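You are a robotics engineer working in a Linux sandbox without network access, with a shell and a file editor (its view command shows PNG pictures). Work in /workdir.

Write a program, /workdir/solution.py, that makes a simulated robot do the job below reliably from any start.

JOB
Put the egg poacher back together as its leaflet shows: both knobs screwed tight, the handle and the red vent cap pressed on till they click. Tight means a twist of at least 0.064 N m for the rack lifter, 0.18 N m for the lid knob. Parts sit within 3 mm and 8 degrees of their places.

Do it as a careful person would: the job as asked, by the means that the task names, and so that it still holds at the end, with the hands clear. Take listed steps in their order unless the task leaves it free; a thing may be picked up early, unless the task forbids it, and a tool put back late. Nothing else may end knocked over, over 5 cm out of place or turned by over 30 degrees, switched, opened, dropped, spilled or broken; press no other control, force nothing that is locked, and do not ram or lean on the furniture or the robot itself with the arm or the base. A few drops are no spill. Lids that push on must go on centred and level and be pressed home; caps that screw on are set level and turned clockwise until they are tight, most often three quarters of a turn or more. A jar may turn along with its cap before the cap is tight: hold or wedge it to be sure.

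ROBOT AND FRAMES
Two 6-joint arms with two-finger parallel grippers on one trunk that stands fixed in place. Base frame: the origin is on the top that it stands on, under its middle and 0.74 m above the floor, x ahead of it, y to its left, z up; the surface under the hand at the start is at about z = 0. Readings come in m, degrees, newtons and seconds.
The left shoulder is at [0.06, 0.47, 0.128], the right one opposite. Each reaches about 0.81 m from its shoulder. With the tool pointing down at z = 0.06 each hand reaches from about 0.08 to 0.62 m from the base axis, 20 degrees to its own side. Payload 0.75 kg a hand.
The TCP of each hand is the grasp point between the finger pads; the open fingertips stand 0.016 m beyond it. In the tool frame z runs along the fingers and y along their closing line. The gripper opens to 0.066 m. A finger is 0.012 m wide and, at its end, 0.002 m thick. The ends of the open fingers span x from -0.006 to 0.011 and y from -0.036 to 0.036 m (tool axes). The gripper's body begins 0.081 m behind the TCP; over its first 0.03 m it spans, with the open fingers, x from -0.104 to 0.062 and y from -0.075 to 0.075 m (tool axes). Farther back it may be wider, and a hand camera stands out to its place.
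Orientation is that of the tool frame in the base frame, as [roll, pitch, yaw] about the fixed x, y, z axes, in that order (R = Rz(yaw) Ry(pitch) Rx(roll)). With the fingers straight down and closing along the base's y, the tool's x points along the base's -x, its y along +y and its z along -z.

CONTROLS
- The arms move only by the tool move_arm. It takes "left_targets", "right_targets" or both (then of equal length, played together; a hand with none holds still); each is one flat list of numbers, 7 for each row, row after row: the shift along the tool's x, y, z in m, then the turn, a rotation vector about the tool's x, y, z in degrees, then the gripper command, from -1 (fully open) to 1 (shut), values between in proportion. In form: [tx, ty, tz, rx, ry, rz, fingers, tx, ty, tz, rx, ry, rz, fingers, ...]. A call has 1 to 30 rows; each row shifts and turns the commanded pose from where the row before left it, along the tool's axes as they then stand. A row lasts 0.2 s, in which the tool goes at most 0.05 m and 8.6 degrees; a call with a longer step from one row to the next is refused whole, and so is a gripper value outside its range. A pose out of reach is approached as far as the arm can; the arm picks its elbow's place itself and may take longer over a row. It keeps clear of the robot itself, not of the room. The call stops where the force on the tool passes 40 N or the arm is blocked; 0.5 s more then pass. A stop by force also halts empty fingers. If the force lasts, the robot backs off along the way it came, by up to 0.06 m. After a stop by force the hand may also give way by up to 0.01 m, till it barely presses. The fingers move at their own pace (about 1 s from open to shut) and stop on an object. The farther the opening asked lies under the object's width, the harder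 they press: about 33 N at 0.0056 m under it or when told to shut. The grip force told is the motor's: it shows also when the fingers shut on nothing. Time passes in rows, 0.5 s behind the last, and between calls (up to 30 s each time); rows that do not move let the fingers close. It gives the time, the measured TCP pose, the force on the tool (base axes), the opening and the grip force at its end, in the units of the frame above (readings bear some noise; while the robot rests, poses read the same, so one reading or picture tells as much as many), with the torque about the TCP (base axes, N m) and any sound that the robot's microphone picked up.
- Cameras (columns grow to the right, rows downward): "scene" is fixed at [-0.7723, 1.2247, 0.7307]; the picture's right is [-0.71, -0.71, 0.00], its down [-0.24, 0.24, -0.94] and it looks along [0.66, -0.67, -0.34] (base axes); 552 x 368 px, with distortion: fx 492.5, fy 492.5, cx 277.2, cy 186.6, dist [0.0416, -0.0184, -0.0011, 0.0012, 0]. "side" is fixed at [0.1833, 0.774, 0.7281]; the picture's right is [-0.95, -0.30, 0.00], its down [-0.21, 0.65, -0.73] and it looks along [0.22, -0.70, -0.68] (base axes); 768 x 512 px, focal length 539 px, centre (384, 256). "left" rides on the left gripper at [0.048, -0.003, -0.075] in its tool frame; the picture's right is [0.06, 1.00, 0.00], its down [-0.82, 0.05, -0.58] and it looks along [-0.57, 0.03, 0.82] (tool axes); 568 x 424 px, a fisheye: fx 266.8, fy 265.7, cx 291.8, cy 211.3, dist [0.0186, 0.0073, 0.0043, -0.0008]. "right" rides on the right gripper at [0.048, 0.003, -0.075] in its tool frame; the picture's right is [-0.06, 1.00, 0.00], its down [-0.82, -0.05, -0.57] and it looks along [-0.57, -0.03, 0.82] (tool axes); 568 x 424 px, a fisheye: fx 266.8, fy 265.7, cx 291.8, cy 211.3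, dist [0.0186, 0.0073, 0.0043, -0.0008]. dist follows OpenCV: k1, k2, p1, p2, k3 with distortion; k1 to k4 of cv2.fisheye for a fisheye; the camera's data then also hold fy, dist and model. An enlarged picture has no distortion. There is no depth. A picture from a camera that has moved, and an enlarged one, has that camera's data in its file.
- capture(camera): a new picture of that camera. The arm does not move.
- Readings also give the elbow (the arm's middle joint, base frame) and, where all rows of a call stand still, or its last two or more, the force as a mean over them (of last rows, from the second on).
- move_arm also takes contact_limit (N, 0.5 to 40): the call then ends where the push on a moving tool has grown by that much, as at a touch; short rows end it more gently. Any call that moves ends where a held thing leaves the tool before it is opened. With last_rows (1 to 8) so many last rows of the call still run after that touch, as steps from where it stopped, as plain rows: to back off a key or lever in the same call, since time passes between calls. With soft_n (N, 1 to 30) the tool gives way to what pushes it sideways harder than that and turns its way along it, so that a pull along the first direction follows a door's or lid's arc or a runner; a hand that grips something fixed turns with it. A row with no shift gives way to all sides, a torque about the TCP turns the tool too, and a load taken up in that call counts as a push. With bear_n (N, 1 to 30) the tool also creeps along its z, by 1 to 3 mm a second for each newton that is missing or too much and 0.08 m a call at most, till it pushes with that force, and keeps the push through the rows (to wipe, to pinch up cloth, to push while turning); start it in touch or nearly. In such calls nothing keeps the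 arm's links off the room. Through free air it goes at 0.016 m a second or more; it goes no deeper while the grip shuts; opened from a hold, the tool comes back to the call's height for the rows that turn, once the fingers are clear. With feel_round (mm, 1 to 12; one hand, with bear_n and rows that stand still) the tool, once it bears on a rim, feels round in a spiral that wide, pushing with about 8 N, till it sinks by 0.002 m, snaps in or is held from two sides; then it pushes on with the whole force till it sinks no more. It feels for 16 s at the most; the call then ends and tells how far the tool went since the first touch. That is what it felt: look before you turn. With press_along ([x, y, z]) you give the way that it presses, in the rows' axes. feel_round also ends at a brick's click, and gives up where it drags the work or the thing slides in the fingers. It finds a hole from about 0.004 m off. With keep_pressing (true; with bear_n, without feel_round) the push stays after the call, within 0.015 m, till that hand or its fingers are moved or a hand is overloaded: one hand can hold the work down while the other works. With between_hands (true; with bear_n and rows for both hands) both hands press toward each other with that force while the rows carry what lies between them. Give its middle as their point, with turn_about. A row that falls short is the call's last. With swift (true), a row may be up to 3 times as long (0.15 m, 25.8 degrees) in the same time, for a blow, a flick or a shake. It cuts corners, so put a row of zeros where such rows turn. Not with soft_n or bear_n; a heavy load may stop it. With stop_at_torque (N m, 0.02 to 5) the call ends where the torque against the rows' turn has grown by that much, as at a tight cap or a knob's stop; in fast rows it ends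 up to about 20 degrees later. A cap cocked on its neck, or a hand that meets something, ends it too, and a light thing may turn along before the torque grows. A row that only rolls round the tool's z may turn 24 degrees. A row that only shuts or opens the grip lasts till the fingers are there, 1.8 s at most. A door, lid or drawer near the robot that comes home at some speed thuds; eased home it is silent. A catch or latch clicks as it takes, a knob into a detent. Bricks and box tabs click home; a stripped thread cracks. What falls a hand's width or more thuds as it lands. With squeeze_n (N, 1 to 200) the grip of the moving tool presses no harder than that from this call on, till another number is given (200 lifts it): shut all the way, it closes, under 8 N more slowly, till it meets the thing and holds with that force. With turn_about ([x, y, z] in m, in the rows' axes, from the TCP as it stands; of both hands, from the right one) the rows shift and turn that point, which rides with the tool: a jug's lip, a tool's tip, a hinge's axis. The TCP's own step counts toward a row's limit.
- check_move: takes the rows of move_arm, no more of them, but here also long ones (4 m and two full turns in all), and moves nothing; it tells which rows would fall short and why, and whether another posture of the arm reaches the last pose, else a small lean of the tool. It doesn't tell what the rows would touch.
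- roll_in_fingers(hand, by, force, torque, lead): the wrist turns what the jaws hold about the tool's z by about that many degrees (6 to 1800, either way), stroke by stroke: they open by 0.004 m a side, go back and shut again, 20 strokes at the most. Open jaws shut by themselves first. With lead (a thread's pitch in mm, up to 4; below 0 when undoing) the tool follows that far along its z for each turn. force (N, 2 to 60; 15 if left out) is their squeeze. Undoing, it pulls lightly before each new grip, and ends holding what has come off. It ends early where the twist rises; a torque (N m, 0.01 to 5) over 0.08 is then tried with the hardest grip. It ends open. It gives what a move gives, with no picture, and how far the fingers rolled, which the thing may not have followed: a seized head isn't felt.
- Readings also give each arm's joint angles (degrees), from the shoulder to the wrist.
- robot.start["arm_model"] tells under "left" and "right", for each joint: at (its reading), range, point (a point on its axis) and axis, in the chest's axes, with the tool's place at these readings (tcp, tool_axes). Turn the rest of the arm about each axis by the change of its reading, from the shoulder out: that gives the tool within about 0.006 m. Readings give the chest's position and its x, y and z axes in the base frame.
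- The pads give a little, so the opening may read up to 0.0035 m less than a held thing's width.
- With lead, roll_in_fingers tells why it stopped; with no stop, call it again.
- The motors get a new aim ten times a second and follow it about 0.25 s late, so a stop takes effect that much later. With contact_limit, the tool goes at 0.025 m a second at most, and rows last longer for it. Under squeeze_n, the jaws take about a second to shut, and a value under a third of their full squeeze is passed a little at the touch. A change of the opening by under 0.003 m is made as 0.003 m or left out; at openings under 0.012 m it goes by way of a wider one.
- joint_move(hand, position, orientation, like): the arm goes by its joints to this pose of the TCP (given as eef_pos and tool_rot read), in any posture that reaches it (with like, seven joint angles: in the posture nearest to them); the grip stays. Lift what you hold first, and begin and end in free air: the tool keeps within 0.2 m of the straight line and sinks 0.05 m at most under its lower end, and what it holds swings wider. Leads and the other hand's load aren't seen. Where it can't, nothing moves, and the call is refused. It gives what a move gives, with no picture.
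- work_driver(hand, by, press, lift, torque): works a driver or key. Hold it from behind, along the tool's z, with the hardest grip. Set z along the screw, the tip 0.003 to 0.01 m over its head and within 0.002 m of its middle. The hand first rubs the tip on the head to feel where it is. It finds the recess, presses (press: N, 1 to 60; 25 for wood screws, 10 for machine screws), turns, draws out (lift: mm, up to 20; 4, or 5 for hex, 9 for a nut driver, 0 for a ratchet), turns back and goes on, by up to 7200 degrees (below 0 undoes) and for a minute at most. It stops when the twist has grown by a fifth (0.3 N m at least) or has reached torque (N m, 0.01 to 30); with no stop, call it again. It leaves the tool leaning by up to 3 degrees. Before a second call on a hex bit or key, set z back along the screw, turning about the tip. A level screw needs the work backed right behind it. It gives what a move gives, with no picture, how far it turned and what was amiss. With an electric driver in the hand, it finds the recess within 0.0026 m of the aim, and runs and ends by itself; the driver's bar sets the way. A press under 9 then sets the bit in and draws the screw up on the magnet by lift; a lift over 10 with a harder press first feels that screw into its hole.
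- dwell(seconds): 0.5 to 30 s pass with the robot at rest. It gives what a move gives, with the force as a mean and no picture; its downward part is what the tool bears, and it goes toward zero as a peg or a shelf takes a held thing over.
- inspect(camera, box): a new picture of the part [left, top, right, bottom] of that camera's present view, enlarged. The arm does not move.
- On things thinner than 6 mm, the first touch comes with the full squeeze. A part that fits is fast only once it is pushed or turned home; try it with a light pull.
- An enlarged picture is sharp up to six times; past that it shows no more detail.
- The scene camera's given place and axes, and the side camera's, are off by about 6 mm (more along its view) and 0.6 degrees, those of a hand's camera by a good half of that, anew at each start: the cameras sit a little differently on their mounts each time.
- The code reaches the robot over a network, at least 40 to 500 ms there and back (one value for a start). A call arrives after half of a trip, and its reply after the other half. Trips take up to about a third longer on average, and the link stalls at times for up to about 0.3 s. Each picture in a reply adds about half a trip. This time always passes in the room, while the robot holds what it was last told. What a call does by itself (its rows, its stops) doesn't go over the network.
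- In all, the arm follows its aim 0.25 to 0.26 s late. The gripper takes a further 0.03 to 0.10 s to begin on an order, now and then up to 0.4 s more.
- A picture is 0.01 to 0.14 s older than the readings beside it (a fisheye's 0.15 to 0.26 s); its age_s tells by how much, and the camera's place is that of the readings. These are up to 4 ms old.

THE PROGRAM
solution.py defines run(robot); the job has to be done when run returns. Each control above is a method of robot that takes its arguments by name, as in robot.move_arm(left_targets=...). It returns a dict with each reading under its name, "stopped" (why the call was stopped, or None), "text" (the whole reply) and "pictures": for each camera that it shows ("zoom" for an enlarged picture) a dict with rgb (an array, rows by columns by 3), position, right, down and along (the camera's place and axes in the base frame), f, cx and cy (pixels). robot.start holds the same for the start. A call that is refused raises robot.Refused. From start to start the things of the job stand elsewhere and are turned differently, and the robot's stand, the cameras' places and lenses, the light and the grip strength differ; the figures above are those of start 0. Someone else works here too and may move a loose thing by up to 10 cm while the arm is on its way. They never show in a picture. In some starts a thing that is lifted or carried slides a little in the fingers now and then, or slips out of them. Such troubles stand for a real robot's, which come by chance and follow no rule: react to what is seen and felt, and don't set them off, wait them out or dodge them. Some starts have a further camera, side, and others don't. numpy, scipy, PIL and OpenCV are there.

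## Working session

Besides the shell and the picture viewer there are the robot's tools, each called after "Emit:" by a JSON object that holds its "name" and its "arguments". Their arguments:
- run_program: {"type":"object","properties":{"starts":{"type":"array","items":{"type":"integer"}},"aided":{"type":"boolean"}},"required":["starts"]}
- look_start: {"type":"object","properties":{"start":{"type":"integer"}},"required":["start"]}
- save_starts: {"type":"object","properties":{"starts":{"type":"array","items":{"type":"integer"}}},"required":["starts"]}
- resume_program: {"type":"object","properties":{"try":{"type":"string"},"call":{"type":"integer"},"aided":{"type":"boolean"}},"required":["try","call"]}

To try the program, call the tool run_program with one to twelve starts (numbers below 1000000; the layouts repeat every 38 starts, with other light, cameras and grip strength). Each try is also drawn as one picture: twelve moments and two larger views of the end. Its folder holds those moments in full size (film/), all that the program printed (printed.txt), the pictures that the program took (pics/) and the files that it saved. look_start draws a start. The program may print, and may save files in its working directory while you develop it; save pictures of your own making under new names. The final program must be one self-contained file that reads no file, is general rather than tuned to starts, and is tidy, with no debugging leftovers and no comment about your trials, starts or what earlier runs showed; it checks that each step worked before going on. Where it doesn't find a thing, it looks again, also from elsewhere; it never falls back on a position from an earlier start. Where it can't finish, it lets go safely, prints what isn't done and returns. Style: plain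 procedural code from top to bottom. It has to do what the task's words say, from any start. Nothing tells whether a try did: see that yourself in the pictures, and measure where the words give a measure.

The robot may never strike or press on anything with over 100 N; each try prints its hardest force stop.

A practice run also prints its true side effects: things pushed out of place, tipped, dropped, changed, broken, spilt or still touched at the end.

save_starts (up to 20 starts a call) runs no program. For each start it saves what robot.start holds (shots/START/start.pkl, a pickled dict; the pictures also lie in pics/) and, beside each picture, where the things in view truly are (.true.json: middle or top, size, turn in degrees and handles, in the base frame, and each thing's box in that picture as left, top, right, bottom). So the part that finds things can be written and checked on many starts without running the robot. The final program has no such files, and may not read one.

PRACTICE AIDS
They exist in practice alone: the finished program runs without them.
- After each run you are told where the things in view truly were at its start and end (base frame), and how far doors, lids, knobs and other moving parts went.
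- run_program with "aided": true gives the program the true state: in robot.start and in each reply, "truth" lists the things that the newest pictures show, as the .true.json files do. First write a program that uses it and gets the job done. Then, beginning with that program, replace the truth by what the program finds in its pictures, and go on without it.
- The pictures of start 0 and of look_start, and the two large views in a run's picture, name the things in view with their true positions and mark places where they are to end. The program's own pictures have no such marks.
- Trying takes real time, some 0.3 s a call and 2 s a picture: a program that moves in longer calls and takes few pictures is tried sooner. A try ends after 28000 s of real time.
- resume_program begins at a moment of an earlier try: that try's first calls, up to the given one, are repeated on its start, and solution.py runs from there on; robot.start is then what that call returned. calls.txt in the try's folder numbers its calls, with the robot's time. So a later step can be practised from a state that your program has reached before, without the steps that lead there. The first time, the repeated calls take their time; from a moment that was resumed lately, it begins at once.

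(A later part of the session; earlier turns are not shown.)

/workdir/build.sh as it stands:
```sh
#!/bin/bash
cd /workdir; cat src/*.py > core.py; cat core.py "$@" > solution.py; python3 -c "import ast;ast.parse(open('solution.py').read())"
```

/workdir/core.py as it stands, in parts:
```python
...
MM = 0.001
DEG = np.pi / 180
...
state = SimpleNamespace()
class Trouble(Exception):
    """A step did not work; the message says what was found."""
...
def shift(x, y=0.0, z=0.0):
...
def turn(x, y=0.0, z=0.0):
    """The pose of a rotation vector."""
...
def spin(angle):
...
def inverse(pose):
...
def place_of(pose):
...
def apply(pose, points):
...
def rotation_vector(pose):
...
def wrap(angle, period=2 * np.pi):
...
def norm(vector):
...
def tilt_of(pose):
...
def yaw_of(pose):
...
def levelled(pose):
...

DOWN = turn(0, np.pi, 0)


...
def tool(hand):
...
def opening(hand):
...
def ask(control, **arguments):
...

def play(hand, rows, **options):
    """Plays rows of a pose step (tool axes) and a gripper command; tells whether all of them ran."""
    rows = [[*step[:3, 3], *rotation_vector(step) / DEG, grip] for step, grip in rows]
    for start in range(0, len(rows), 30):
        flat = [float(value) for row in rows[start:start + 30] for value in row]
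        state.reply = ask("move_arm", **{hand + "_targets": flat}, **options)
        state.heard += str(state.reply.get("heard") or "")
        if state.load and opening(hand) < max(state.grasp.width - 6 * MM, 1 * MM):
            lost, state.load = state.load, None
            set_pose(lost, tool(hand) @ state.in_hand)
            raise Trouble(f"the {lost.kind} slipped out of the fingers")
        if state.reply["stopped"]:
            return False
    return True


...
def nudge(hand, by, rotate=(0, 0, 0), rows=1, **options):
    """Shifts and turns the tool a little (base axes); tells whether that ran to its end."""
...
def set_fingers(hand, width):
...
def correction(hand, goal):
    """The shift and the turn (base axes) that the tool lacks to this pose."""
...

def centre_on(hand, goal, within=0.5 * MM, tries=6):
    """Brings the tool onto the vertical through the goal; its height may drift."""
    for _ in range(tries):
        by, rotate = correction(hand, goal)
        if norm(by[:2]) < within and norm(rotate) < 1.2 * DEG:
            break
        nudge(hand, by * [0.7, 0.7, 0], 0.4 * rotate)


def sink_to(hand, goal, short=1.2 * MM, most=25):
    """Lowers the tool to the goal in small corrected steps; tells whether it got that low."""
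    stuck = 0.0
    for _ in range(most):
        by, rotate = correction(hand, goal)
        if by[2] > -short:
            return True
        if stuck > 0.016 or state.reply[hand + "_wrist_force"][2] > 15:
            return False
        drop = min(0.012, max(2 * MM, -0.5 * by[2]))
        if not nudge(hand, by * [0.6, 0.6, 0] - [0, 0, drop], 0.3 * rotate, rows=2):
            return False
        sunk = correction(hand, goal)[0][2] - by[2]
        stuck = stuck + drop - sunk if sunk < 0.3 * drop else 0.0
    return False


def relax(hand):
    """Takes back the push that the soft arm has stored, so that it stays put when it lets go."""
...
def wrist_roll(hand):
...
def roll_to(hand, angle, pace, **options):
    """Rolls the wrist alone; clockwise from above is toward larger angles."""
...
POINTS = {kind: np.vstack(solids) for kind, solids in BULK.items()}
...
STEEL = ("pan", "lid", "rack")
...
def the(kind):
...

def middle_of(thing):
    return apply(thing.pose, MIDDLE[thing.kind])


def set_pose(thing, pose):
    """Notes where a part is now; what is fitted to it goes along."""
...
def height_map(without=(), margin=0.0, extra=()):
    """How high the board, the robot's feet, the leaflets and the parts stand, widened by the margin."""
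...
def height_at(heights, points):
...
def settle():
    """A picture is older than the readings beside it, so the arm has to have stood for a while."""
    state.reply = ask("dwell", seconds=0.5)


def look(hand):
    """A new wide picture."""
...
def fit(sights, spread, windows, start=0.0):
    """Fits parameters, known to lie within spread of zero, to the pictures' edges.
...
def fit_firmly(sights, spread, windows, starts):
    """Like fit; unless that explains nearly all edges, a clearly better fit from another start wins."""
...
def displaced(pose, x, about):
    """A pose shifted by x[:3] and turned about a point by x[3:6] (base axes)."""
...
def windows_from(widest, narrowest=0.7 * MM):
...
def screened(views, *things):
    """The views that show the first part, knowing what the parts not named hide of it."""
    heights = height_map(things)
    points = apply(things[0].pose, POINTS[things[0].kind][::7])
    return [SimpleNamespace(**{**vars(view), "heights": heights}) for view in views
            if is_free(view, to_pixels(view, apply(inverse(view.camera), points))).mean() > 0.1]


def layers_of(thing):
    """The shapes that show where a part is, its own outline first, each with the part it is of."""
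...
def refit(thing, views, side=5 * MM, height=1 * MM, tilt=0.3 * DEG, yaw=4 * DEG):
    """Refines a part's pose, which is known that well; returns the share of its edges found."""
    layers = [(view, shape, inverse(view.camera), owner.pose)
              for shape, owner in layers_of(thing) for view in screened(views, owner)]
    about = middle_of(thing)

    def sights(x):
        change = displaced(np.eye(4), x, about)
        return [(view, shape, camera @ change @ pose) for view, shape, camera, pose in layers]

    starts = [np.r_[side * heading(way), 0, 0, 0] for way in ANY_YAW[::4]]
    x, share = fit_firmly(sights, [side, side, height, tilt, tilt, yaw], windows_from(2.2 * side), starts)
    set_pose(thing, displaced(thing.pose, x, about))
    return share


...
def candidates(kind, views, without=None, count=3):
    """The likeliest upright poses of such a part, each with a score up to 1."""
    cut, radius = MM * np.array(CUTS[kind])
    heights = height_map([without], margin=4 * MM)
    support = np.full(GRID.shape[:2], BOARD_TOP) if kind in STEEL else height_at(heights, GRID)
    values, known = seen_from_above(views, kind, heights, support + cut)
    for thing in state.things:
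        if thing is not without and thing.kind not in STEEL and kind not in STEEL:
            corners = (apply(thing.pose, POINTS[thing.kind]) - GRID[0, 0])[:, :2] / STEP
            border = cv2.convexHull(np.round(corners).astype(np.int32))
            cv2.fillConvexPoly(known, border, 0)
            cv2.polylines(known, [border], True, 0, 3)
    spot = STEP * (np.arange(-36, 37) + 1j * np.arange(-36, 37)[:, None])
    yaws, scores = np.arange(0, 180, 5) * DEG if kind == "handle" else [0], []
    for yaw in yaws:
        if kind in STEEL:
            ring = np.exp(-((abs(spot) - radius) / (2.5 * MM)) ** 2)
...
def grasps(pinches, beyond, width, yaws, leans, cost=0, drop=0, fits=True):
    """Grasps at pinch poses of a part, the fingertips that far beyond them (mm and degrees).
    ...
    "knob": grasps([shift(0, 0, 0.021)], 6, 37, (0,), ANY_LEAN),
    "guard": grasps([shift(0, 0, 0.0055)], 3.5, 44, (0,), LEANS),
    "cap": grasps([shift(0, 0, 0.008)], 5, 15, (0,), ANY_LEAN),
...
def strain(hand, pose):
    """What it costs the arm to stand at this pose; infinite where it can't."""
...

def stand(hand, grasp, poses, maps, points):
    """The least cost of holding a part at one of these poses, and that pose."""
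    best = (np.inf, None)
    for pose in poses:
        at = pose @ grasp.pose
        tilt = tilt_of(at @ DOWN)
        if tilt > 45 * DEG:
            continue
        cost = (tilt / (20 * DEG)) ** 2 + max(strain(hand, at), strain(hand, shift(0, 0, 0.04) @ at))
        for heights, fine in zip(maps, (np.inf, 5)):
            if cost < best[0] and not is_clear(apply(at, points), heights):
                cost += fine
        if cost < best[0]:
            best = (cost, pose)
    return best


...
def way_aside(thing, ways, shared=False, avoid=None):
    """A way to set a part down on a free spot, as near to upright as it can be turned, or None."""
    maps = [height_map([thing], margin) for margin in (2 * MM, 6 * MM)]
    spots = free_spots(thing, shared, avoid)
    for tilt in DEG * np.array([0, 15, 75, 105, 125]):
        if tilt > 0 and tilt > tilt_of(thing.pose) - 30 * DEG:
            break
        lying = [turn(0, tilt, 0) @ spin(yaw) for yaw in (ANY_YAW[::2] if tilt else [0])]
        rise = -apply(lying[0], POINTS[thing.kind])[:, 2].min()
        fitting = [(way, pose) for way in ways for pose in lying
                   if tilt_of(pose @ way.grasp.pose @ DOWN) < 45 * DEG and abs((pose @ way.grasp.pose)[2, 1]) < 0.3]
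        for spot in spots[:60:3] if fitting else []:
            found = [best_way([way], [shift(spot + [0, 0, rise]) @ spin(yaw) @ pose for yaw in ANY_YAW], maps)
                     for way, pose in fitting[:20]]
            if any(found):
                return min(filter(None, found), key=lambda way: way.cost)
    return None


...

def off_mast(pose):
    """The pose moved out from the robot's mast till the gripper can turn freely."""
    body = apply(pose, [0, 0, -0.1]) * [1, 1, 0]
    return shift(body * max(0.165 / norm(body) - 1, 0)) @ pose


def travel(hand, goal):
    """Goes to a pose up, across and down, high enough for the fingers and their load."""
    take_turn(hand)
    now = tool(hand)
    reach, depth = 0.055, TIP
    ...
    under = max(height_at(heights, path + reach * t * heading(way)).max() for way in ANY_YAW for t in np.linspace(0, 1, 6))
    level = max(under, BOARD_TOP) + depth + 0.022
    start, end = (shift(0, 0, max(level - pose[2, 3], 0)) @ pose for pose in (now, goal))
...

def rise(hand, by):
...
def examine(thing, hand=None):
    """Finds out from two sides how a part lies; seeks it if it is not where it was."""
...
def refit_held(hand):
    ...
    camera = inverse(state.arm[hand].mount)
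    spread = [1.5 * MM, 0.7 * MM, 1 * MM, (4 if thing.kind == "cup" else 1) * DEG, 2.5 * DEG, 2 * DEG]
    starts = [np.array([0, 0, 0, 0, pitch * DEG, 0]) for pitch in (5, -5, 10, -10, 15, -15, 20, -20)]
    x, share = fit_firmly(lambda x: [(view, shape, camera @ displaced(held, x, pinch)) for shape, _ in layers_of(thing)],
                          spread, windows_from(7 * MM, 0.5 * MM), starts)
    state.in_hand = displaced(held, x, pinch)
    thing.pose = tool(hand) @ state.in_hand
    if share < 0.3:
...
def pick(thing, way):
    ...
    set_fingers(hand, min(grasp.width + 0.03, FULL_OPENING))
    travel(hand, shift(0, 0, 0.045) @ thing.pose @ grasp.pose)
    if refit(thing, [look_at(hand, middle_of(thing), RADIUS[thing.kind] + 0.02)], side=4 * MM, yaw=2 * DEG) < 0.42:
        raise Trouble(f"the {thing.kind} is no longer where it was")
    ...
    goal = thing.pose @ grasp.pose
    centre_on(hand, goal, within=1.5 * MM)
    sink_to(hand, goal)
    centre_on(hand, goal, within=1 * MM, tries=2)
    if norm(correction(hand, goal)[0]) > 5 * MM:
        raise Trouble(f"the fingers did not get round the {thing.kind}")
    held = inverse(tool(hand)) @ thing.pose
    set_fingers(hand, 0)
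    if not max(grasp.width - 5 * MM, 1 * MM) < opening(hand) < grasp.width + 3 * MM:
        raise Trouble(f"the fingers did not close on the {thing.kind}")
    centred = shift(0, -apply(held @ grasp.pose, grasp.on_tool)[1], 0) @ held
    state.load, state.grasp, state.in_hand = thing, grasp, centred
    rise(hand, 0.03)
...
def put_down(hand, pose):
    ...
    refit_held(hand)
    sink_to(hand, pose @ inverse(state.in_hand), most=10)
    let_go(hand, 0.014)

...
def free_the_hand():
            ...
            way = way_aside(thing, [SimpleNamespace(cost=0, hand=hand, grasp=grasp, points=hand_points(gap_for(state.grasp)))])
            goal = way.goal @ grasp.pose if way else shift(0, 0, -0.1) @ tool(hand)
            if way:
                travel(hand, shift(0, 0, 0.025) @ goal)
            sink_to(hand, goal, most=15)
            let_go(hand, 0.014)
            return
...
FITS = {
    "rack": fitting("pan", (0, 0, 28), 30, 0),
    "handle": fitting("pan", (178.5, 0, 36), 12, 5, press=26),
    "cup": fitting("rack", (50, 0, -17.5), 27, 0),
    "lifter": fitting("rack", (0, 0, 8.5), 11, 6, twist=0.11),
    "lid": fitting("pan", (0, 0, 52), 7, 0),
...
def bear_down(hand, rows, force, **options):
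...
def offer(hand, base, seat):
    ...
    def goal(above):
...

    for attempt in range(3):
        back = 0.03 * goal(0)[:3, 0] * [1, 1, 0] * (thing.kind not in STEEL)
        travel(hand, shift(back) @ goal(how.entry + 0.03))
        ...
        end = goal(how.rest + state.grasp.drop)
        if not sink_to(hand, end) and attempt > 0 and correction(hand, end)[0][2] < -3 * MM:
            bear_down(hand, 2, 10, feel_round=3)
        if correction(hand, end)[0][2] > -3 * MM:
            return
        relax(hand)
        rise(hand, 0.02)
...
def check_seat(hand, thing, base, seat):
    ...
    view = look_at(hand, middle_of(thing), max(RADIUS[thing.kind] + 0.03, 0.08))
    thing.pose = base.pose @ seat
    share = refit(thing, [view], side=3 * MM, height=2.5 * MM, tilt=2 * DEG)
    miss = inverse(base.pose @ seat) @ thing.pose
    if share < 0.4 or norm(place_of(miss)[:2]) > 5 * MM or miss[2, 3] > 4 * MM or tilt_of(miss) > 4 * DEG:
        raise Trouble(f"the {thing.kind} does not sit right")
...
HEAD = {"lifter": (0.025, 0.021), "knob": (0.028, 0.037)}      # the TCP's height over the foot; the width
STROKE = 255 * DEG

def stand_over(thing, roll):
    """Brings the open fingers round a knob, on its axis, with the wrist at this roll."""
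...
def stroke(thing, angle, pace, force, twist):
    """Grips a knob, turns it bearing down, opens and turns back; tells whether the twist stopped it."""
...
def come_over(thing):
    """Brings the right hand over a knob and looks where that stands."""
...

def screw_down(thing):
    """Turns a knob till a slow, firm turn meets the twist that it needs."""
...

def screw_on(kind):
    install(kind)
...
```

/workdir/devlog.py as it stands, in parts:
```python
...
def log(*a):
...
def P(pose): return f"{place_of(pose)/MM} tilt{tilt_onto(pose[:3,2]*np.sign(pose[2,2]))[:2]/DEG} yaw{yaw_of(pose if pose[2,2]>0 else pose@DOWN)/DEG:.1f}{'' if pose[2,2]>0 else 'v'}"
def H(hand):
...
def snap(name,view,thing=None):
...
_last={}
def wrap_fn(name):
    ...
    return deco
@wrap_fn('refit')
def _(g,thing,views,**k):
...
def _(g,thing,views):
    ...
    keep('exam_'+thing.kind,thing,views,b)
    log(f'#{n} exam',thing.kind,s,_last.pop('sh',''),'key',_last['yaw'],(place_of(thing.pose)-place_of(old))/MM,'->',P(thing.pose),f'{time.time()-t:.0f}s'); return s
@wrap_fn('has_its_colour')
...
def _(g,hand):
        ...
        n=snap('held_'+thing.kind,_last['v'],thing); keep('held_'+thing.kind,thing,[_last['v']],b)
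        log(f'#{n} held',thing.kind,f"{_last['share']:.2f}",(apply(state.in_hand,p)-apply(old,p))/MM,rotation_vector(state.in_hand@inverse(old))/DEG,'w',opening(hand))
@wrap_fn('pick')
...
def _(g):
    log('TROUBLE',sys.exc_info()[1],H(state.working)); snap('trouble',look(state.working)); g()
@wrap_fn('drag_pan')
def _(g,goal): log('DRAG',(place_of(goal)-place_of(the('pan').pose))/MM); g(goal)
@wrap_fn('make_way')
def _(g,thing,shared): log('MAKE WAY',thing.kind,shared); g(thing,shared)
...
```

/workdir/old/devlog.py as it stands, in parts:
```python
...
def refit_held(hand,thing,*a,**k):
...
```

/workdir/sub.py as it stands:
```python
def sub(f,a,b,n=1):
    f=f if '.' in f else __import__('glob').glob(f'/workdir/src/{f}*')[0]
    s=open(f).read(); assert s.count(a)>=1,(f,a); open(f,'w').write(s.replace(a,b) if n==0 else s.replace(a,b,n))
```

```bash
cd /workdir; sed -n '/^\[6[2-9][0-9]\]/,/STEP 4/p' runs/026_start0/log.txt | cut -c1-250; echo; awk '/STEP 4/,/STEP 5/' runs/026_start2/log.txt | grep -v "  sink" | cut -c1-200
```

```text
[623] #65 exam cup True 0.80 key 0.85 [1.  1.6 1.2] -> [250.9 402.8  12.4] tilt[0. 0.] yaw-8.5 0s
[623] PICK cup left cost 1.7 w0.003 [283.  401.6  61.4] tilt[0. 0.] yaw81.5v => [313.3  23.   71.4] tilt[-0.  -0.5] yaw-134.8v
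[631] #66 refit cup 0.96 [-1.  -0.5 -1.3] -> [249.9 402.4  11.2] tilt[ 0. -0.] yaw-7.1
[641]   sink True [-0.3 -0.   0.9] 39:5 27:5 16:6 7:5 3:6 2:6 -1:4
[645] #67 held cup 0.97 [ 0.4 -0.2 -0. ] [ 0.1 -0.1 -0.4] w 0.0026
[656] #68 held cup 0.59 [0.7 0.4 0.6] [ 3.1 -0.2  0.1] w 0.0026
[658] #69 refit rack 0.76 [-1.   0.   0.3] -> [373.2 -32.3  40.8] tilt[-0.3 -0.5] yaw0.4
[661]   sink True [ 0.1  0.9 -1.2] 3:3 1:2
[668]   sink False [-0.3  0.6 -4.1] 23:1 16:4 10:4 7:5 4:7 4:15 4:16
[675] #70 held cup 0.60 [ 0.2 -0.2  0.8] [-0.7 -1.2  0.6] w 0.0026
[676] #71 refit rack 0.80 [-0.4  1.8 -0.2] -> [372.9 -30.5  40.6] tilt[-0.5 -0.5] yaw0.1
[684]   sink True [ 0.5 -0.1  0.6] 22:4 11:4 4:2 3:4 -1:3
[691]   sink False [-0.6  1.8 -3.9] 20:5 10:5 5:3 4:4 4:9 4:13 4:17
   call 547 {'bear_n': 10, 'feel_round': 3} | the left tool went since the first touch: [0.0012, -0.0009, -0.0003]
[716] #72 held cup 0.61 [ 0.8 -0.   0.7] [-0.7 -0.5  1.4] w 0.0026
[717] #73 refit rack 0.67 [ 1.2 -0.2  1.3] -> [374.1 -30.8  42. ] tilt[-0.4 -0.6] yaw1.2
[723]   sink True [ 1.  -0.9  0.8] 18:5 8:4 4:4 -1:-0
[737]   sink False [-0.6  1.2 -1.5] 20:4 12:4 5:4 1:-0 1:8 1:9 1:14 1:14 1:18
[745] #74 refit cup 0.88 [-2.6  1.7  0.4] -> [335.6   5.4  24.2] tilt[-0.1  0.1] yaw133.8
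[746] CHECKPOINT 4 call 586
[746]     real 225s
[746] === STEP 4 the rack lifter

[860] === STEP 4 the rack lifter
[878] #69 exam lifter True 0.92 key None [0.1 2.3 1.3] -> [ 254.6 -132.7   13.1] tilt[-0. -0.] yaw0.1 0s
[878] PICK lifter right cost 0.8 w0.021 [ 255.4 -131.2   40.6] tilt[ 8.7 -5. ] yaw60.1v => [379.4 -29.1  77.6] tilt[ 8.6 -5.4] yaw58.1v
[887] #70 refit lifter 0.81 [0.2 0.2 0.1] -> [ 254.7 -132.5   13.2] tilt[-0.1  0. ] yaw60.1
[905] #71 held lifter 0.96 [0.  0.2 0.4] [ 0.   0.  -0.1] w 0.0195
[912] #72 held lifter 0.87 [-0.1  0.   0.3] [ 0.1  0.1 -0.1] w 0.0195
[914] #73 refit rack 0.65 [-0.7  3.3  0.5] -> [377.8 -27.3  42.1] tilt[-0.1 -0. ] yaw-1.9
[944] #74 refit lifter 0.93 [-0.1 -1.1 -1.9] -> [377.7 -28.3  54.7] tilt[-0.5  0.3] yaw58.0
[951] #75 refit lifter 0.93 [-0.2 -0.2  0.2] -> [377.5 -28.6  54.9] tilt[-0.5  0.4] yaw57.3
[973]   stroke False from [375.2 -28.5  78.5] -127 [375.8 -29.9  86.3] tilt[-0.2  0.5] yaw178.5v F[-2.5, -5.2, -2.4] T[-0.02, 0.11, -0.03] w0.0346 
[987]   stroke False from [377.4 -29.3  74.9] -126 [376.5 -30.3  78.1] tilt[-0.2  0. ] yaw177.7v F[-5.5, -7.8, -0.9] T[0.17, -0.06, -0.01] w0.0342 
[1003]   stroke False from [378.6 -26.9  77.6] -126 [377.2 -29.5  74.5] tilt[-0.3  0.2] yaw177.5v F[-7.8, -9.8, -1.4] T[-0.14, 0.07, -0.03] w0.0342 
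[1018]   stroke False from [377.1 -29.1  73.5] -125 [376.8 -29.3  82.7] tilt[ 0.2 -0.1] yaw176.9v F[7.4, 10.4, 3.6] T[-0.24, 0.16, 0.01] w0.0336 
[1034]   stroke False from [376.9 -28.9  75.4] -124 [376.3 -30.5  72.4] tilt[-0.5  0.2] yaw176.4v F[0.9, 2.2, 0.8] T[-0.02, -0.01, -0.03] w0.0342 
[1047]   stroke False from [377.6 -28.7  77.9] -124 [377.2 -27.7  83.9] tilt[0.2 0. ] yaw176.2v F[1.9, 3.2, 1.7] T[-0.08, 0.11, 0.02] w0.0336 
[1067]   stroke False from [377.6 -28.5  73.7] -123 [376.2 -30.1  73.6] tilt[-0.2  0.1] yaw175.4v F[-8.7, -12.1, -1.5] T[0.21, -0.13, -0.05] w0.0342 
[1082]   stroke False from [378.8 -26.2  75.6] -123 [376.8 -27.7  72.6] tilt[-0.2  0.1] yaw175.5v F[-0.7, -1.3, 1.2] T[-0.21, 0.11, 0.0] w0.0342 
   call 650 {'bear_n': 5, 'stop_at_torque': 0.08800000000000001} | stopped in row 16 (right hand): the torque grew by the amount asked
[1095]   stroke True from [378.5 -27.3  75.8] 72 [379.6 -26.   72.3] tilt[ 1.6 -1.4] yaw-20.4v F[1.4, 1.3, 1.7] T[-0.2, 0.22, 0.01] w0.0342 
   call 659 {'bear_n': 12, 'stop_at_torque': 0.11} | stopped in row 4 (right hand): the torque grew by the amount asked
[1111]   stroke True from [378.3 -27.2  76.6] -27 [377.8 -28.9  76.6] tilt[ 0.1 -0.2] yaw78.5v F[-6.6, -7.6, -3.0] T[-0.04, -0.08, -0.02] w0.0342 
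[1127] #77 exam rack True 0.66 key 0.32 [ 0.3  0.2 -0.4] -> [378.2 -27.1  41.8] tilt[ 0.  -0.1] yaw81.5 1s
[1135] #78 refit lifter 0.85 [-1.5  0.4  0.1] -> [377.9 -27.2  50.3] tilt[-0.4 -0.4] yaw140.5
[1178] #80 exam rack True 0.81 key 0.36 [ 0.5 -0.  -0.4] -> [378.6 -27.1  41.3] tilt[-0.1  0. ] yaw88.7 1s
[1181] CHECKPOINT 5 call 705
[1181]     real 200s
[1181] === STEP 5 the lid
```

```bash
cd /workdir && awk '/STEP 4/,/STEP 5/' runs/026_start9/log.txt | grep -v "stroke False\|sink True.*\] *$" | cut -c1-200 | head -70; grep -h "stroke True\|exam lid\|exam rack" runs/026_start{9,2}/log.txt | cut -c1-150 | tail -32
```

```text
[664] === STEP 4 the rack lifter
[680] #68 exam lifter True 0.84 key None [-2.6  1.7 26.4] -> [ 110.2 -176.8   25. ] tilt[ 0.  -0.9] yaw0.3v 0s
[680] MAKE WAY lifter True
[680] PICK lifter right cost 10.1 w0.021 [ 119.5 -176.8   13.6] tilt[-0.2 39.1] yaw0.3v => [218.5  -1.9  33.5] tilt[33.8 -9.1] yaw75.0v
[688] #69 refit lifter 0.80 [ 0.6  0.7 -0.5] -> [ 110.8 -176.1   24.5] tilt[ 0.  -0.9] yaw0.3v
[698]   sink False [-0.6  0.6 -2.5] 42:4 30:5 18:4 9:5 5:5 3:9 3:14 3:20
[703] #70 held lifter 0.97 [-0.6  0.1 -0.1] [-0.1  0.3 -0.3] w 0.0196
[711] #71 held lifter 0.97 [-0. -0. -0.] [-0.  -0.1 -0.1] w 0.0196
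[717]   sink True [-0.7  0.6 -0.4] 19:4 10:5 5:5 2:5 0:6
[733] #73 exam lifter True 0.77 key None [-1.6 -6.8 -5.1] -> [214.2 -22.6  22.8] tilt[-83.5  32.3] yaw68.9 0s
[733] MAKE WAY lifter True
[733] PICK lifter left cost 10.8 w0.021 [223.6   1.7  28.4] tilt[-36.8  14.2] yaw68.9v => [215.4 -16.5  40.4] tilt[-33.8  -9.1] yaw-75.0v
[748] #74 refit lifter 0.90 [ 1.6 -4.6  1.3] -> [215.8 -27.2  24.1] tilt[-84.   30.8] yaw69.8
[757]   sink True [-0.5  0.4 -0.8] 29:5 17:6 8:5 4:4 1:5
[762] #75 held lifter 1.00 [ 0.1  0.2 -0.9] [ 0.   0.3 -0. ] w 0.0192
[768] #76 held lifter 1.00 [ 0.  -0.  -0.2] [ 0.   0.3 -0.1] w 0.0192
[770]   sink False [ -1.6   1.4 -20.5] 24:-0 21:4
[786] #78 exam lifter False  key None [0. 0. 0.] -> [216.9 -17.   34.1] tilt[13.   2.9] yaw-74.9 0s
[806] #81 SEEK lifter [(1.49, [215.0, -15.0, 13.0]), (1.15, [150.0, 415.0, 0.0]), (1.07, [76.0, 374.0, 1.0])]
[819] #83 exam lifter True 0.76 key None [0.2 0.  1.9] -> [215.2 -14.8  14.7] tilt[-0. -0.] yaw0.5 0s
[819] PICK lifter right cost 0.8 w0.021 [215.6 -13.1  42.2] tilt[ 9.7 -2.5] yaw75.5v => [399.3 -41.5  78. ] tilt[ 7.8 -6.3] yaw50.3v
[832] #84 refit lifter 0.88 [-0.2  2.6 -0.4] -> [214.9 -12.2  14.3] tilt[-0. -0.] yaw75.7
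[842]   sink True [-1.7  0.2 -0.1] 31:4 20:6 10:4 5:6 2:5 0:4
[849] #85 held lifter 0.91 [-0.4  0.1  0.4] [-0.1 -0.8  0. ] w 0.0192
[854] #86 held lifter 0.70 [-0.2 -0.   0.2] [-0.2  0.4  0.1] w 0.0192
[856] #87 refit rack 0.60 [-1.6  1.3  1.6] -> [396.6 -41.4  43.6] tilt[ 0.1 -0.1] yaw95.2
[864]   sink True [ 0.6 -0.2  0.4] 8:4 2:4 1:4 -0:4
[875]   sink True [0.5 1.3 0.1] 8:5 4:9 4:8 3:14 -0:2
[883] #88 refit lifter 0.98 [-0.9 -1.5 -1.1] -> [395.7 -42.9  57. ] tilt[-1.1  0.3] yaw50.2
[888] #89 refit lifter 0.96 [-0.5 -0.2  0.2] -> [395.2 -43.1  57.2] tilt[-1.1  0.3] yaw50.2
[901]   sink True [ 0.2 -0.2  0.6] 9:3 2:2 -1:2
[914]   sink True [ 0.3 -0.1 -0.5] 11:4 0:4
[929]   sink True [-0.   0.6  1.1] 2:3 -1:5
[945]   sink True [ 0.5 -0.6  3.9] 3:-0 3:1 3:4 -4:4
[955]   sink True [-1.1 -0.8 -0.9] 1:4
[966]   sink True [-0.3  0.3 -0.8] 3:3 1:4
[979]   sink True [-0.5 -1.  -0.8] 5:4 1:5
[995]   sink True [-0.8  0.   0.4] 2:4 2:6 -0:4
[1006]   sink True [-0.2 -1.  -0.4] 0:-3
   call 777 {'bear_n': 5, 'stop_at_torque': 0.08800000000000001} | stopped in row 16 (right hand): the torque grew by the amount asked
[1012]   stroke True from [395.4 -42.2  77.5] 77 [398.2 -40.8  76.5] tilt[ 0.5 -0.9] yaw-25.3v F[-2.8, -4.2, -2.0] T[0.17, -0.01, 0.0] w0.0337 
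   call 783 {'bear_n': 12, 'stop_at_torque': 0.11} | stopped in row 7 (right hand): the torque grew by the amount asked
[1023]   stroke True from [395.5 -43.5  71.7] -21 [395.9 -41.5  71. ] tilt[ 1.7 -1.2] yaw73.0v F[0.0, -0.6, -0.8] T[-0.02, -0.06, -0.04] w0.034 
[1037] #91 exam rack True 0.70 key 0.42 [-0.1  2.8 -0.9] -> [396.5 -38.6  42.7] tilt[ 0. -0.] yaw179.8 1s
[1044] #92 refit lifter 0.92 [-0.9  1.9  0.1] -> [397.2 -38.2  51.3] tilt[-0.5 -1.2] yaw135.0
[1056]   sink True [0.3 0.7 0.9] 8:4 6:4 4:4 2:4 -1:5
[1068]   sink True [-0.7 -0.8  0.2] 6:-2 6:2 4:1 2:3 -0:9
[1082] #94 exam rack True 0.68 key 0.39 [-0.9  1.3 -1.2] -> [395.6 -37.3  41.5] tilt[-0.  0.] yaw-175.6 1s
[1084] CHECKPOINT 5 call 838
[1084]     real 218s
[1084] === STEP 5 the lid
[108] #4 exam rack True 0.65 key 0.79 [-0.8  1.1  1.8] -> [ 275.2 -298.7   14.7] tilt[-0.  -0.1] yaw89.9 0s
[139] #10 exam rack False  key None [0. 0. 0.] -> [ 275.  -298.9   14.8] tilt[-0.1 -0.2] yaw91.0 0s
[172] #15 exam rack True 0.56 key 0.77 [0.3 1.1 0.6] -> [ 311.4 -360.4   14.3] tilt[-0.1 -0. ] yaw89.0 0s
[403] #38 exam rack True 0.77 key 0.74 [-1.4  0.4 -0.3] -> [397.4 -40.2  41.9] tilt[-0. -0.] yaw94.4 0s
[1012]   stroke True from [395.4 -42.2  77.5] 77 [398.2 -40.8  76.5] tilt[ 0.5 -0.9] yaw-25.3v F[-2.8, -4.2, -2.0] T[0.17, -0.01, 0.0] w0.0337 
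[1023]   stroke True from [395.5 -43.5  71.7] -21 [395.9 -41.5  71. ] tilt[ 1.7 -1.2] yaw73.0v F[0.0, -0.6, -0.8] T[-0.02, -0.06, -0.04] w0.034 
[1037] #91 exam rack True 0.70 key 0.42 [-0.1  2.8 -0.9] -> [396.5 -38.6  42.7] tilt[ 0. -0.] yaw179.8 1s
[1082] #94 exam rack True 0.68 key 0.39 [-0.9  1.3 -1.2] -> [395.6 -37.3  41.5] tilt[-0.  0.] yaw-175.6 1s
[1106] #98 exam lid True 0.81 key 0.86 [ 0.8 -0.   0.9] -> [412.7 198.8  13.5] tilt[-0. -0.] yaw-90.5 0s
[1405]   stroke True from [398.3 -37.1 125.5] 1 [398.8 -37.6 122.2] tilt[ 0.6 -0.5] yaw50.4v F[-9.5, -12.4, -5.9] T[0.18, -0.22, -0.02] w0.0503 
[1416]   stroke True from [398.8 -38.3 122.6] -29 [398.5 -38.5 122.6] tilt[ 1.  -0.6] yaw80.9v F[-8.7, -13.3, -5.2] T[0.18, -0.23, 0.03] w0.0503 
[1427] #126 exam lid True 0.73 key 0.72 [-2.2 -0.1  0.4] -> [397.5 -37.6  65.6] tilt[-0.1 -0.1] yaw-89.1 1s
[1462] #129 exam lid True 0.69 key 0.7 [-0.5 -1.9 -0.2] -> [397.  -39.5  65.4] tilt[-0.  -0.1] yaw-85.7 1s
[128] #4 exam rack True 0.61 key 0.64 [0.2 0.9 0.9] -> [ 263.3 -320.4   13.7] tilt[-0.2 -0.1] yaw45.2 0s
[464] #33 exam rack True 0.80 key 0.78 [-0.8  1.2  0.2] -> [379.9 -28.6  41.4] tilt[ 0.  -0.1] yaw-1.2 0s
[1095]   stroke True from [378.5 -27.3  75.8] 72 [379.6 -26.   72.3] tilt[ 1.6 -1.4] yaw-20.4v F[1.4, 1.3, 1.7] T[-0.2, 0.22, 0.01] w0.0342 
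[1111]   stroke True from [378.3 -27.2  76.6] -27 [377.8 -28.9  76.6] tilt[ 0.1 -0.2] yaw78.5v F[-6.6, -7.6, -3.0] T[-0.04, -0.08, -0.02] w0.0342 
[1127] #77 exam rack True 0.66 key 0.32 [ 0.3  0.2 -0.4] -> [378.2 -27.1  41.8] tilt[ 0.  -0.1] yaw81.5 1s
[1178] #80 exam rack True 0.81 key 0.36 [ 0.5 -0.  -0.4] -> [378.6 -27.1  41.3] tilt[-0.1  0. ] yaw88.7 1s
[1210] #84 exam lid True 0.87 key 0.85 [ 0.5 -0.   1. ] -> [412.  244.1  13.3] tilt[ 0. -0.] yaw-90.3 0s
[1558] #112 exam lid True 0.70 key 0.71 [-2.5 -4.6  0. ] -> [378.6 -31.9  64.2] tilt[ 0.  -0.1] yaw-91.3 1s
[1702]   stroke True from [376.7 -30.6 124.8] 111 [377.8 -29.6 117.4] tilt[ 0.4 -0.7] yaw-58.9v F[-4.7, -6.5, -5.1] T[0.22, -0.06, -0.03] w0.0502 
[1717]   stroke True from [377.  -31.3 122.5] -26 [378.1 -31.4 122.3] tilt[ 1.1 -0.6] yaw77.9v F[-5.3, -8.7, -3.8] T[0.24, -0.1, -0.06] w0.0502 
[1732] #122 exam lid True 0.65 key 0.56 [-0.2  1.3  1.1] -> [378.3 -28.   64.8] tilt[-0.1 -0.2] yaw142.8 1s
[1789] #125 exam lid True 0.75 key 0.56 [ 0.3 -2.   0.1] -> [378.6 -30.   64.8] tilt[-0.1  0.1] yaw-88.7 1s
```

```bash
cd /workdir && ./py - <<'EOF'
from sub import sub
sub('10','''DOWN = turn(0, np.pi, 0)
''','''UP = np.array([0.0, 0.0, 1.0])
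DOWN = turn(0, np.pi, 0)
''')
# replies and losses
sub('20','''def play(hand, rows, **options):''','''def note(reply):
    """Takes in new readings; they show whether the part in the fingers is still there."""
    state.reply = reply
    state.heard += str(reply.get("heard") or "")
    lost, hand = state.load, state.working
    if lost and (opening(hand) < max(state.grasp.width - 8 * MM, 1 * MM) or "left the tool" in (reply["stopped"] or "")):
        pose = levelled(tool(hand) @ state.in_hand)
        pose[2, 3] = height_at(height_map(), place_of(pose))
        lost.pose, state.load = pose, None
        raise Trouble(f"the {lost.kind} slipped out of the fingers")


def play(hand, rows, **options):''')
sub('20','''        state.reply = ask("move_arm", **{hand + "_targets": flat}, **options)
        state.heard += str(state.reply.get("heard") or "")
        if state.load and opening(hand) < max(state.grasp.width - 6 * MM, 1 * MM):
            lost, state.load = state.load, None
            set_pose(lost, tool(hand) @ state.in_hand)
            raise Trouble(f"the {lost.kind} slipped out of the fingers")
''','''        note(ask("move_arm", **{hand + "_targets": flat}, **options))
''')
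sub('30','state.reply = ask("dwell", seconds=0.5)','note(ask("dwell", seconds=0.5))')
# slanted approach
sub('20','''def centre_on(hand, goal, within=0.5 * MM, tries=6):
    """Brings the tool onto the vertical through the goal; its height may drift."""
    for _ in range(tries):
        by, rotate = correction(hand, goal)
        if norm(by[:2]) < within and norm(rotate) < 1.2 * DEG:
            break
        nudge(hand, by * [0.7, 0.7, 0], 0.4 * rotate)


def sink_to(hand, goal, short=1.2 * MM, most=25):
    """Lowers the tool to the goal in small corrected steps; tells whether it got that low."""
    stuck = 0.0
    for _ in range(most):
        by, rotate = correction(hand, goal)
        if by[2] > -short:
            return True
        if stuck > 0.016 or state.reply[hand + "_wrist_force"][2] > 15:
            return False
        drop = min(0.012, max(2 * MM, -0.5 * by[2]))
        if not nudge(hand, by * [0.6, 0.6, 0] - [0, 0, drop], 0.3 * rotate, rows=2):
            return False
        sunk = correction(hand, goal)[0][2] - by[2]
        stuck = stuck + drop - sunk if sunk < 0.3 * drop else 0.0
    return False
''','''def height_over(hand, goal):
    return tool(hand)[2, 3] - goal[2, 3]


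def centre_on(hand, goal, within=0.5 * MM, tries=6, up=UP):
    """Brings the tool onto the line that goes up from the goal; its height may drift."""
    for _ in range(tries):
        by, rotate = correction(hand, goal)
        aside = by - up * (by @ up)
        if norm(aside) < within and norm(rotate) < 1.2 * DEG:
            break
        nudge(hand, 0.7 * aside, 0.4 * rotate)


def sink_to(hand, goal, short=1.2 * MM, most=25, up=UP):
    """Lowers the tool to the goal in small corrected steps; tells whether it got that low."""
    for _ in range(most):
        by, rotate = correction(hand, goal)
        left = -by @ up
        if left < short:
            return True
        step = 0.6 * (by + left * up) - np.clip(0.5 * left, 2 * MM, 0.012) * up
        if state.reply[hand + "_wrist_force"][2] > 14 or not nudge(hand, step, 0.3 * rotate, rows=2):
            break
    return False
''')
sub('60','''    travel(hand, shift(0, 0, 0.045) @ thing.pose @ grasp.pose)
''','''    closing = (thing.pose @ grasp.pose)[:3, 1]
    up = (UP - closing[2] * closing) / np.sqrt(1 - closing[2] ** 2)
    travel(hand, shift(0.045 * up) @ thing.pose @ grasp.pose)
''')
sub('60','''    centre_on(hand, goal, within=1.5 * MM)
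    sink_to(hand, goal)
    centre_on(hand, goal, within=1 * MM, tries=2)
    if norm(correction(hand, goal)[0]) > 5 * MM:
        raise Trouble(f"the fingers did not get round the {thing.kind}")
''','''    centre_on(hand, goal, within=1.5 * MM, up=up)
    if not sink_to(hand, goal, short=0.8 * MM, up=up):
        relax(hand)
    centre_on(hand, goal, within=1 * MM, tries=2, up=up)
    if norm(correction(hand, goal)[0]) > 6 * MM or height_over(hand, goal) > 4 * MM:
        raise Trouble(f"the fingers did not get round the {thing.kind}")
''')
sub('60','if not max(grasp.width - 5 * MM, 1 * MM) < opening(hand)','if not max(grasp.width - 6 * MM, 1 * MM) < opening(hand)')
sub('60','state.load, state.grasp, state.in_hand = thing, grasp, centred','state.load, state.grasp, state.in_hand, state.taken_from = thing, grasp, centred, goal')
sub('60','+ depth + 0.022','+ depth + 0.035')
sub('30','apply(inverse(view.camera), points))).mean() > 0.1]','apply(inverse(view.camera), points))).any()]')
sub('30','''    set_pose(thing, displaced(thing.pose, x, about))
    return share''','''    if share > 0.3:
        set_pose(thing, displaced(thing.pose, x, about))
    return share''')
sub('60','''    spread = [1.5 * MM, 0.7 * MM, 1 * MM, (4 if thing.kind == "cup" else 1) * DEG, 2.5 * DEG, 2 * DEG]
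    starts = [np.array([0, 0, 0, 0, pitch * DEG, 0]) for pitch in (5, -5, 10, -10, 15, -15, 20, -20)]
    x, share = fit_firmly(lambda x: [(view, shape, camera @ displaced(held, x, pinch)) for shape, _ in layers_of(thing)],
                          spread, windows_from(7 * MM, 0.5 * MM), starts)
    state.in_hand = displaced(held, x, pinch)
''','''    down = -tool(hand)[2, :3]
    turns = DEG * np.array([4 if thing.kind == "cup" else 1, 2.5, 2])
    starts = [np.array([0, 0, 0, 0, pitch * DEG, 0, 0]) for pitch in (5, -5, 10, -10, 15, -15, 20, -20)]

    def moved(x):
        return shift(x[6] * down) @ displaced(held, x, pinch)

    def sights(x):
        return [(view, shape, camera @ moved(x)) for shape, _ in layers_of(thing)]

    x, share = fit_firmly(sights, [1.5 * MM, 0.7 * MM, 1 * MM, *turns, 0.1 * MM], windows_from(7 * MM, 0.5 * MM), starts)
    if norm(x[:3]) > 2.2 * MM or share < 0.45:
        # A part that slides in the fingers goes mostly downward.
        slid = fit_firmly(sights, [0.5 * MM, 0.7 * MM, 0.3 * MM, *turns, 6 * MM], windows_from(9 * MM, 0.5 * MM), starts)
        if slid[1] > 0.9 * share:
            x, share = slid
    state.in_hand = moved(x)
''')
sub('50','"guard": grasps([shift(0, 0, 0.0055)], 3.5, 44','"guard": grasps([shift(0, 0, 0.0045)], 3.7, 44')
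sub('50','''                   if tilt_of(pose @ way.grasp.pose @ DOWN) < 45 * DEG and abs((pose @ way.grasp.pose)[2, 1]) < 0.3]''','''                   if tilt_of(pose @ way.grasp.pose @ DOWN) < 45 * DEG
                   and (tilt == 0 or abs((pose @ way.grasp.pose)[2, 1]) < 0.3)]''')
sub('50','max(strain(hand, at), strain(hand, shift(0, 0, 0.04) @ at))','max(strain(hand, at), strain(hand, off_mast(shift(0, 0, 0.04) @ at)))')
s=open('src/60_handle.py').read(); a=s.index('def off_mast'); b=s.index('def travel'); om=s[a:b]; open('src/60_handle.py','w').write(s[:a]+s[b:])
sub('50','def stand(hand, grasp',om+'def stand(hand, grasp')
sub('60','''            goal = way.goal @ grasp.pose if way else shift(0, 0, -0.1) @ tool(hand)
            if way:
                travel(hand, shift(0, 0, 0.025) @ goal)
            sink_to(hand, goal, most=15)
''','''            goal = way.goal @ grasp.pose if way else state.taken_from
            travel(hand, shift(0, 0, 0.03) @ goal)
            sink_to(hand, goal)
''')
sub('60','''    sink_to(hand, pose @ inverse(state.in_hand), most=10)
''','''    sink_to(hand, pose @ inverse(state.in_hand))
''')
# seek on the lid
sub('45','''        if thing is not without and thing.kind not in STEEL and kind not in STEEL:
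''','''        if thing is not without and thing.kind not in STEEL and kind not in STEEL and not is_covered(thing):
''')
sub('25','''def middle_of(thing):''','''def is_covered(thing):
    """Whether a part is under the lid."""
    return thing.base is not None and thing.base.kind == "rack" and the("lid").base is not None


def middle_of(thing):''')
# offering
sub('70','for attempt in range(3):\n        back','for _ in range(3):\n        back')
sub('70','''        sink_to(hand, end)
        if not''','''        if not''') if False else None
sub('70','''        if not sink_to(hand, end) and attempt > 0 and correction(hand, end)[0][2] < -3 * MM:
            bear_down(hand, 2, 10, feel_round=3)
        if correction(hand, end)[0][2] > -3 * MM:
            return
''','''        enough = max(2.5 * MM, 0.3 * (how.entry - how.rest))
        sink_to(hand, end)
        if height_over(hand, end) > enough and thing.kind not in STEEL:
            relax(hand)
            bear_down(hand, 2, 10, feel_round=3)
        if height_over(hand, end) < enough:
            return
''')
sub('70','''    thing.pose = base.pose @ seat
    share = refit(''','''    thing.pose = base.pose @ seat
    refit(base, [view], side=3 * MM, yaw=1 * DEG)
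    thing.pose = base.pose @ seat
    share = refit(''')
# screwing
s=open('src/70_steps.py').read(); a=s.index('def screw_down'); b=s.index('def screw_on')
s=s[:a]+'''def is_tight(thing):
    """Tries a knob with a slow turn, pressing its base down firmly; tells whether that met the twist needed."""
    stand_over(thing, -30 * DEG)
    return stroke(thing, 50 * DEG, 2 * DEG, 15, FITS[thing.kind].twist)


def screw_down(thing):
    """Turns a knob till it is tight."""
    how = FITS[thing.kind]
    come_over(thing)
    lowest = (thing.base.pose @ how.seat)[2, 3]
    for _ in range(16):
        stand_over(thing, -STROKE / 2)
        if stroke(thing, STROKE, 15 * DEG, BEARING[thing.kind], 0.8 * how.twist) and is_tight(thing):
            thing.pose[2, 3] = lowest
            rise("right", 0.035)
            return True
        thing.pose[2, 3] = max(thing.pose[2, 3] - 0.7 * MM, lowest)
    raise Trouble(f"the {thing.kind} does not get tight")


def square_up(thing):
    """Looks how a knob's base is turned to the pan; if it is off, lifts it by the knob, turns it and tightens again."""
    hand, base, pan = "right", thing.base, the("pan")
    examine(base, hand)
    off = wrap(yaw_of(base.pose) - yaw_of(pan.pose), np.pi / 2 if base.kind == "rack" else 2 * np.pi)
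    if abs(off) < 3.5 * DEG:
        return True
    come_over(thing)
    stand_over(thing, -off / 2)
    set_fingers(hand, 0)
    start = tool(hand)
    for _ in range(8):
        if height_over(hand, start) < 1.5 * MM:
            nudge(hand, 2.5 * MM * UP)
    roll_to(hand, wrist_roll(hand) + off, 5 * DEG)
    set_pose(base, base.pose @ spin(-off))
    sink_to(hand, start @ spin(off), short=0.5 * MM, most=8)
    relax(hand)
    set_fingers(hand, HEAD[thing.kind][1] + 0.013)
    tight = is_tight(thing)
    rise(hand, 0.035)
    if not tight:
        screw_down(thing)
    return False


'''+s[b:]
open('src/70_steps.py','w').write(s)
sub('70','STROKE = 255 * DEG','BEARING = {"lifter": 5, "knob": 9}      # the push (N) while a knob is run down\nSTROKE = 255 * DEG')
sub('devlog.py','''rotation_vector(state.in_hand@inverse(old))/DEG,'w',opening(hand))''','''rotation_vector(state.in_hand@inverse(old))/DEG,'w',opening(hand),vs_truth(thing))''')
sub('devlog.py','''@wrap_fn('refit')''','''def vs_truth(thing):
    m=apply(thing.pose,[0,0,POINTS[thing.kind][:,2].max()/2]); T=[t for t in _last.get('truth') or [] if t['name'].split()[-1]==thing.kind]
    if not T: return ''
    t=min(T,key=lambda t:norm(np.array(t['centre'])-m)); return f"true{((np.array(t['centre'])-m)/MM).round().astype(int)} t{t['tilt']}"
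@wrap_fn('refit')''')
sub('devlog.py','''P(thing.pose),f'{time.time()-t:.0f}s')''','''P(thing.pose),vs_truth(thing))''')
sub('devlog.py','''log('TROUBLE',sys.exc_info()[1],H(state.working)); snap('trouble',look(state.working)); g()''','''log('TROUBLE',sys.exc_info()[1],H(state.working))
    try: snap('trouble',look(state.working))
    except Trouble as t: log('   and',t)
    g()''')
EOF
./build.sh devlog.py; python3 -m pyflakes core.py 2>/dev/null | head; sed -n '/^def offer/,/^def press_home/p' core.py
```

```text
def offer(hand, base, seat):
    """Slides the part in the fingers onto its seat, as far as it goes freely."""
    thing = state.load
    how = FITS[thing.kind]

    def goal(above):
        return shift(0, 0, above) @ levelled(base.pose) @ seat @ inverse(state.in_hand)

    for _ in range(3):
        back = 0.03 * goal(0)[:3, 0] * [1, 1, 0] * (thing.kind not in STEEL)
        travel(hand, shift(back) @ goal(how.entry + 0.03))
        refit_held(hand)
        view = look_at(hand, apply(goal(0), state.grasp.on_tool), 0.075 if thing.kind in ROUND else 0.15)
        if refit(base, [past_load(view)], side=3 * MM, height=1.5 * MM, yaw=2 * DEG) < 0.33:
            raise Trouble(f"the {base.kind} is no longer where it was")
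        move(hand, goal(how.entry + 0.02), tries=1)
        centre_on(hand, goal(0), within=1 * MM)
        sink_to(hand, goal(how.entry + 4 * MM))
        centre_on(hand, goal(0), within=(1 if thing.kind in ("cup", "rack", "lid") else 0.4) * MM)
        state.heard = ""
        end = goal(how.rest + state.grasp.drop)
        enough = max(2.5 * MM, 0.3 * (how.entry - how.rest))
        sink_to(hand, end)
        if height_over(hand, end) > enough and thing.kind not in STEEL:
            relax(hand)
            bear_down(hand, 2, 10, feel_round=3)
        if height_over(hand, end) < enough:
            return
        relax(hand)
        rise(hand, 0.02)
    raise Trouble(f"the {thing.kind} did not go onto the {base.kind}")


def press_home(hand):
```

```bash
cd /workdir && ./py - <<'EOF'
from sub import sub
sub('60','''    state.in_hand = moved(x)
''','''    if share > fit(sights, [1e-6] * 7, [0.5 * MM])[1] + 0.04:
        state.in_hand = moved(x)
''')
sub('70','''        sink_to(hand, goal(how.entry + 4 * MM))
        centre_on(hand, goal(0), within=(1 if thing.kind in ("cup", "rack", "lid") else 0.4) * MM)
''','''        sink_to(hand, goal(how.entry + 5 * MM))
        refit_held(hand)
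        centre_on(hand, goal(0), within=(1 if thing.kind in ("cup", "rack", "lid") else 0.4) * MM)
        by, rotate = correction(hand, goal(0))
        if norm(by[:2]) > 4 * MM or norm(rotate) > 5 * DEG:
            raise Trouble(f"the {thing.kind} could not be lined up with its seat")
''')
EOF
./build.sh devlog.py
```

```text
(no output)
```

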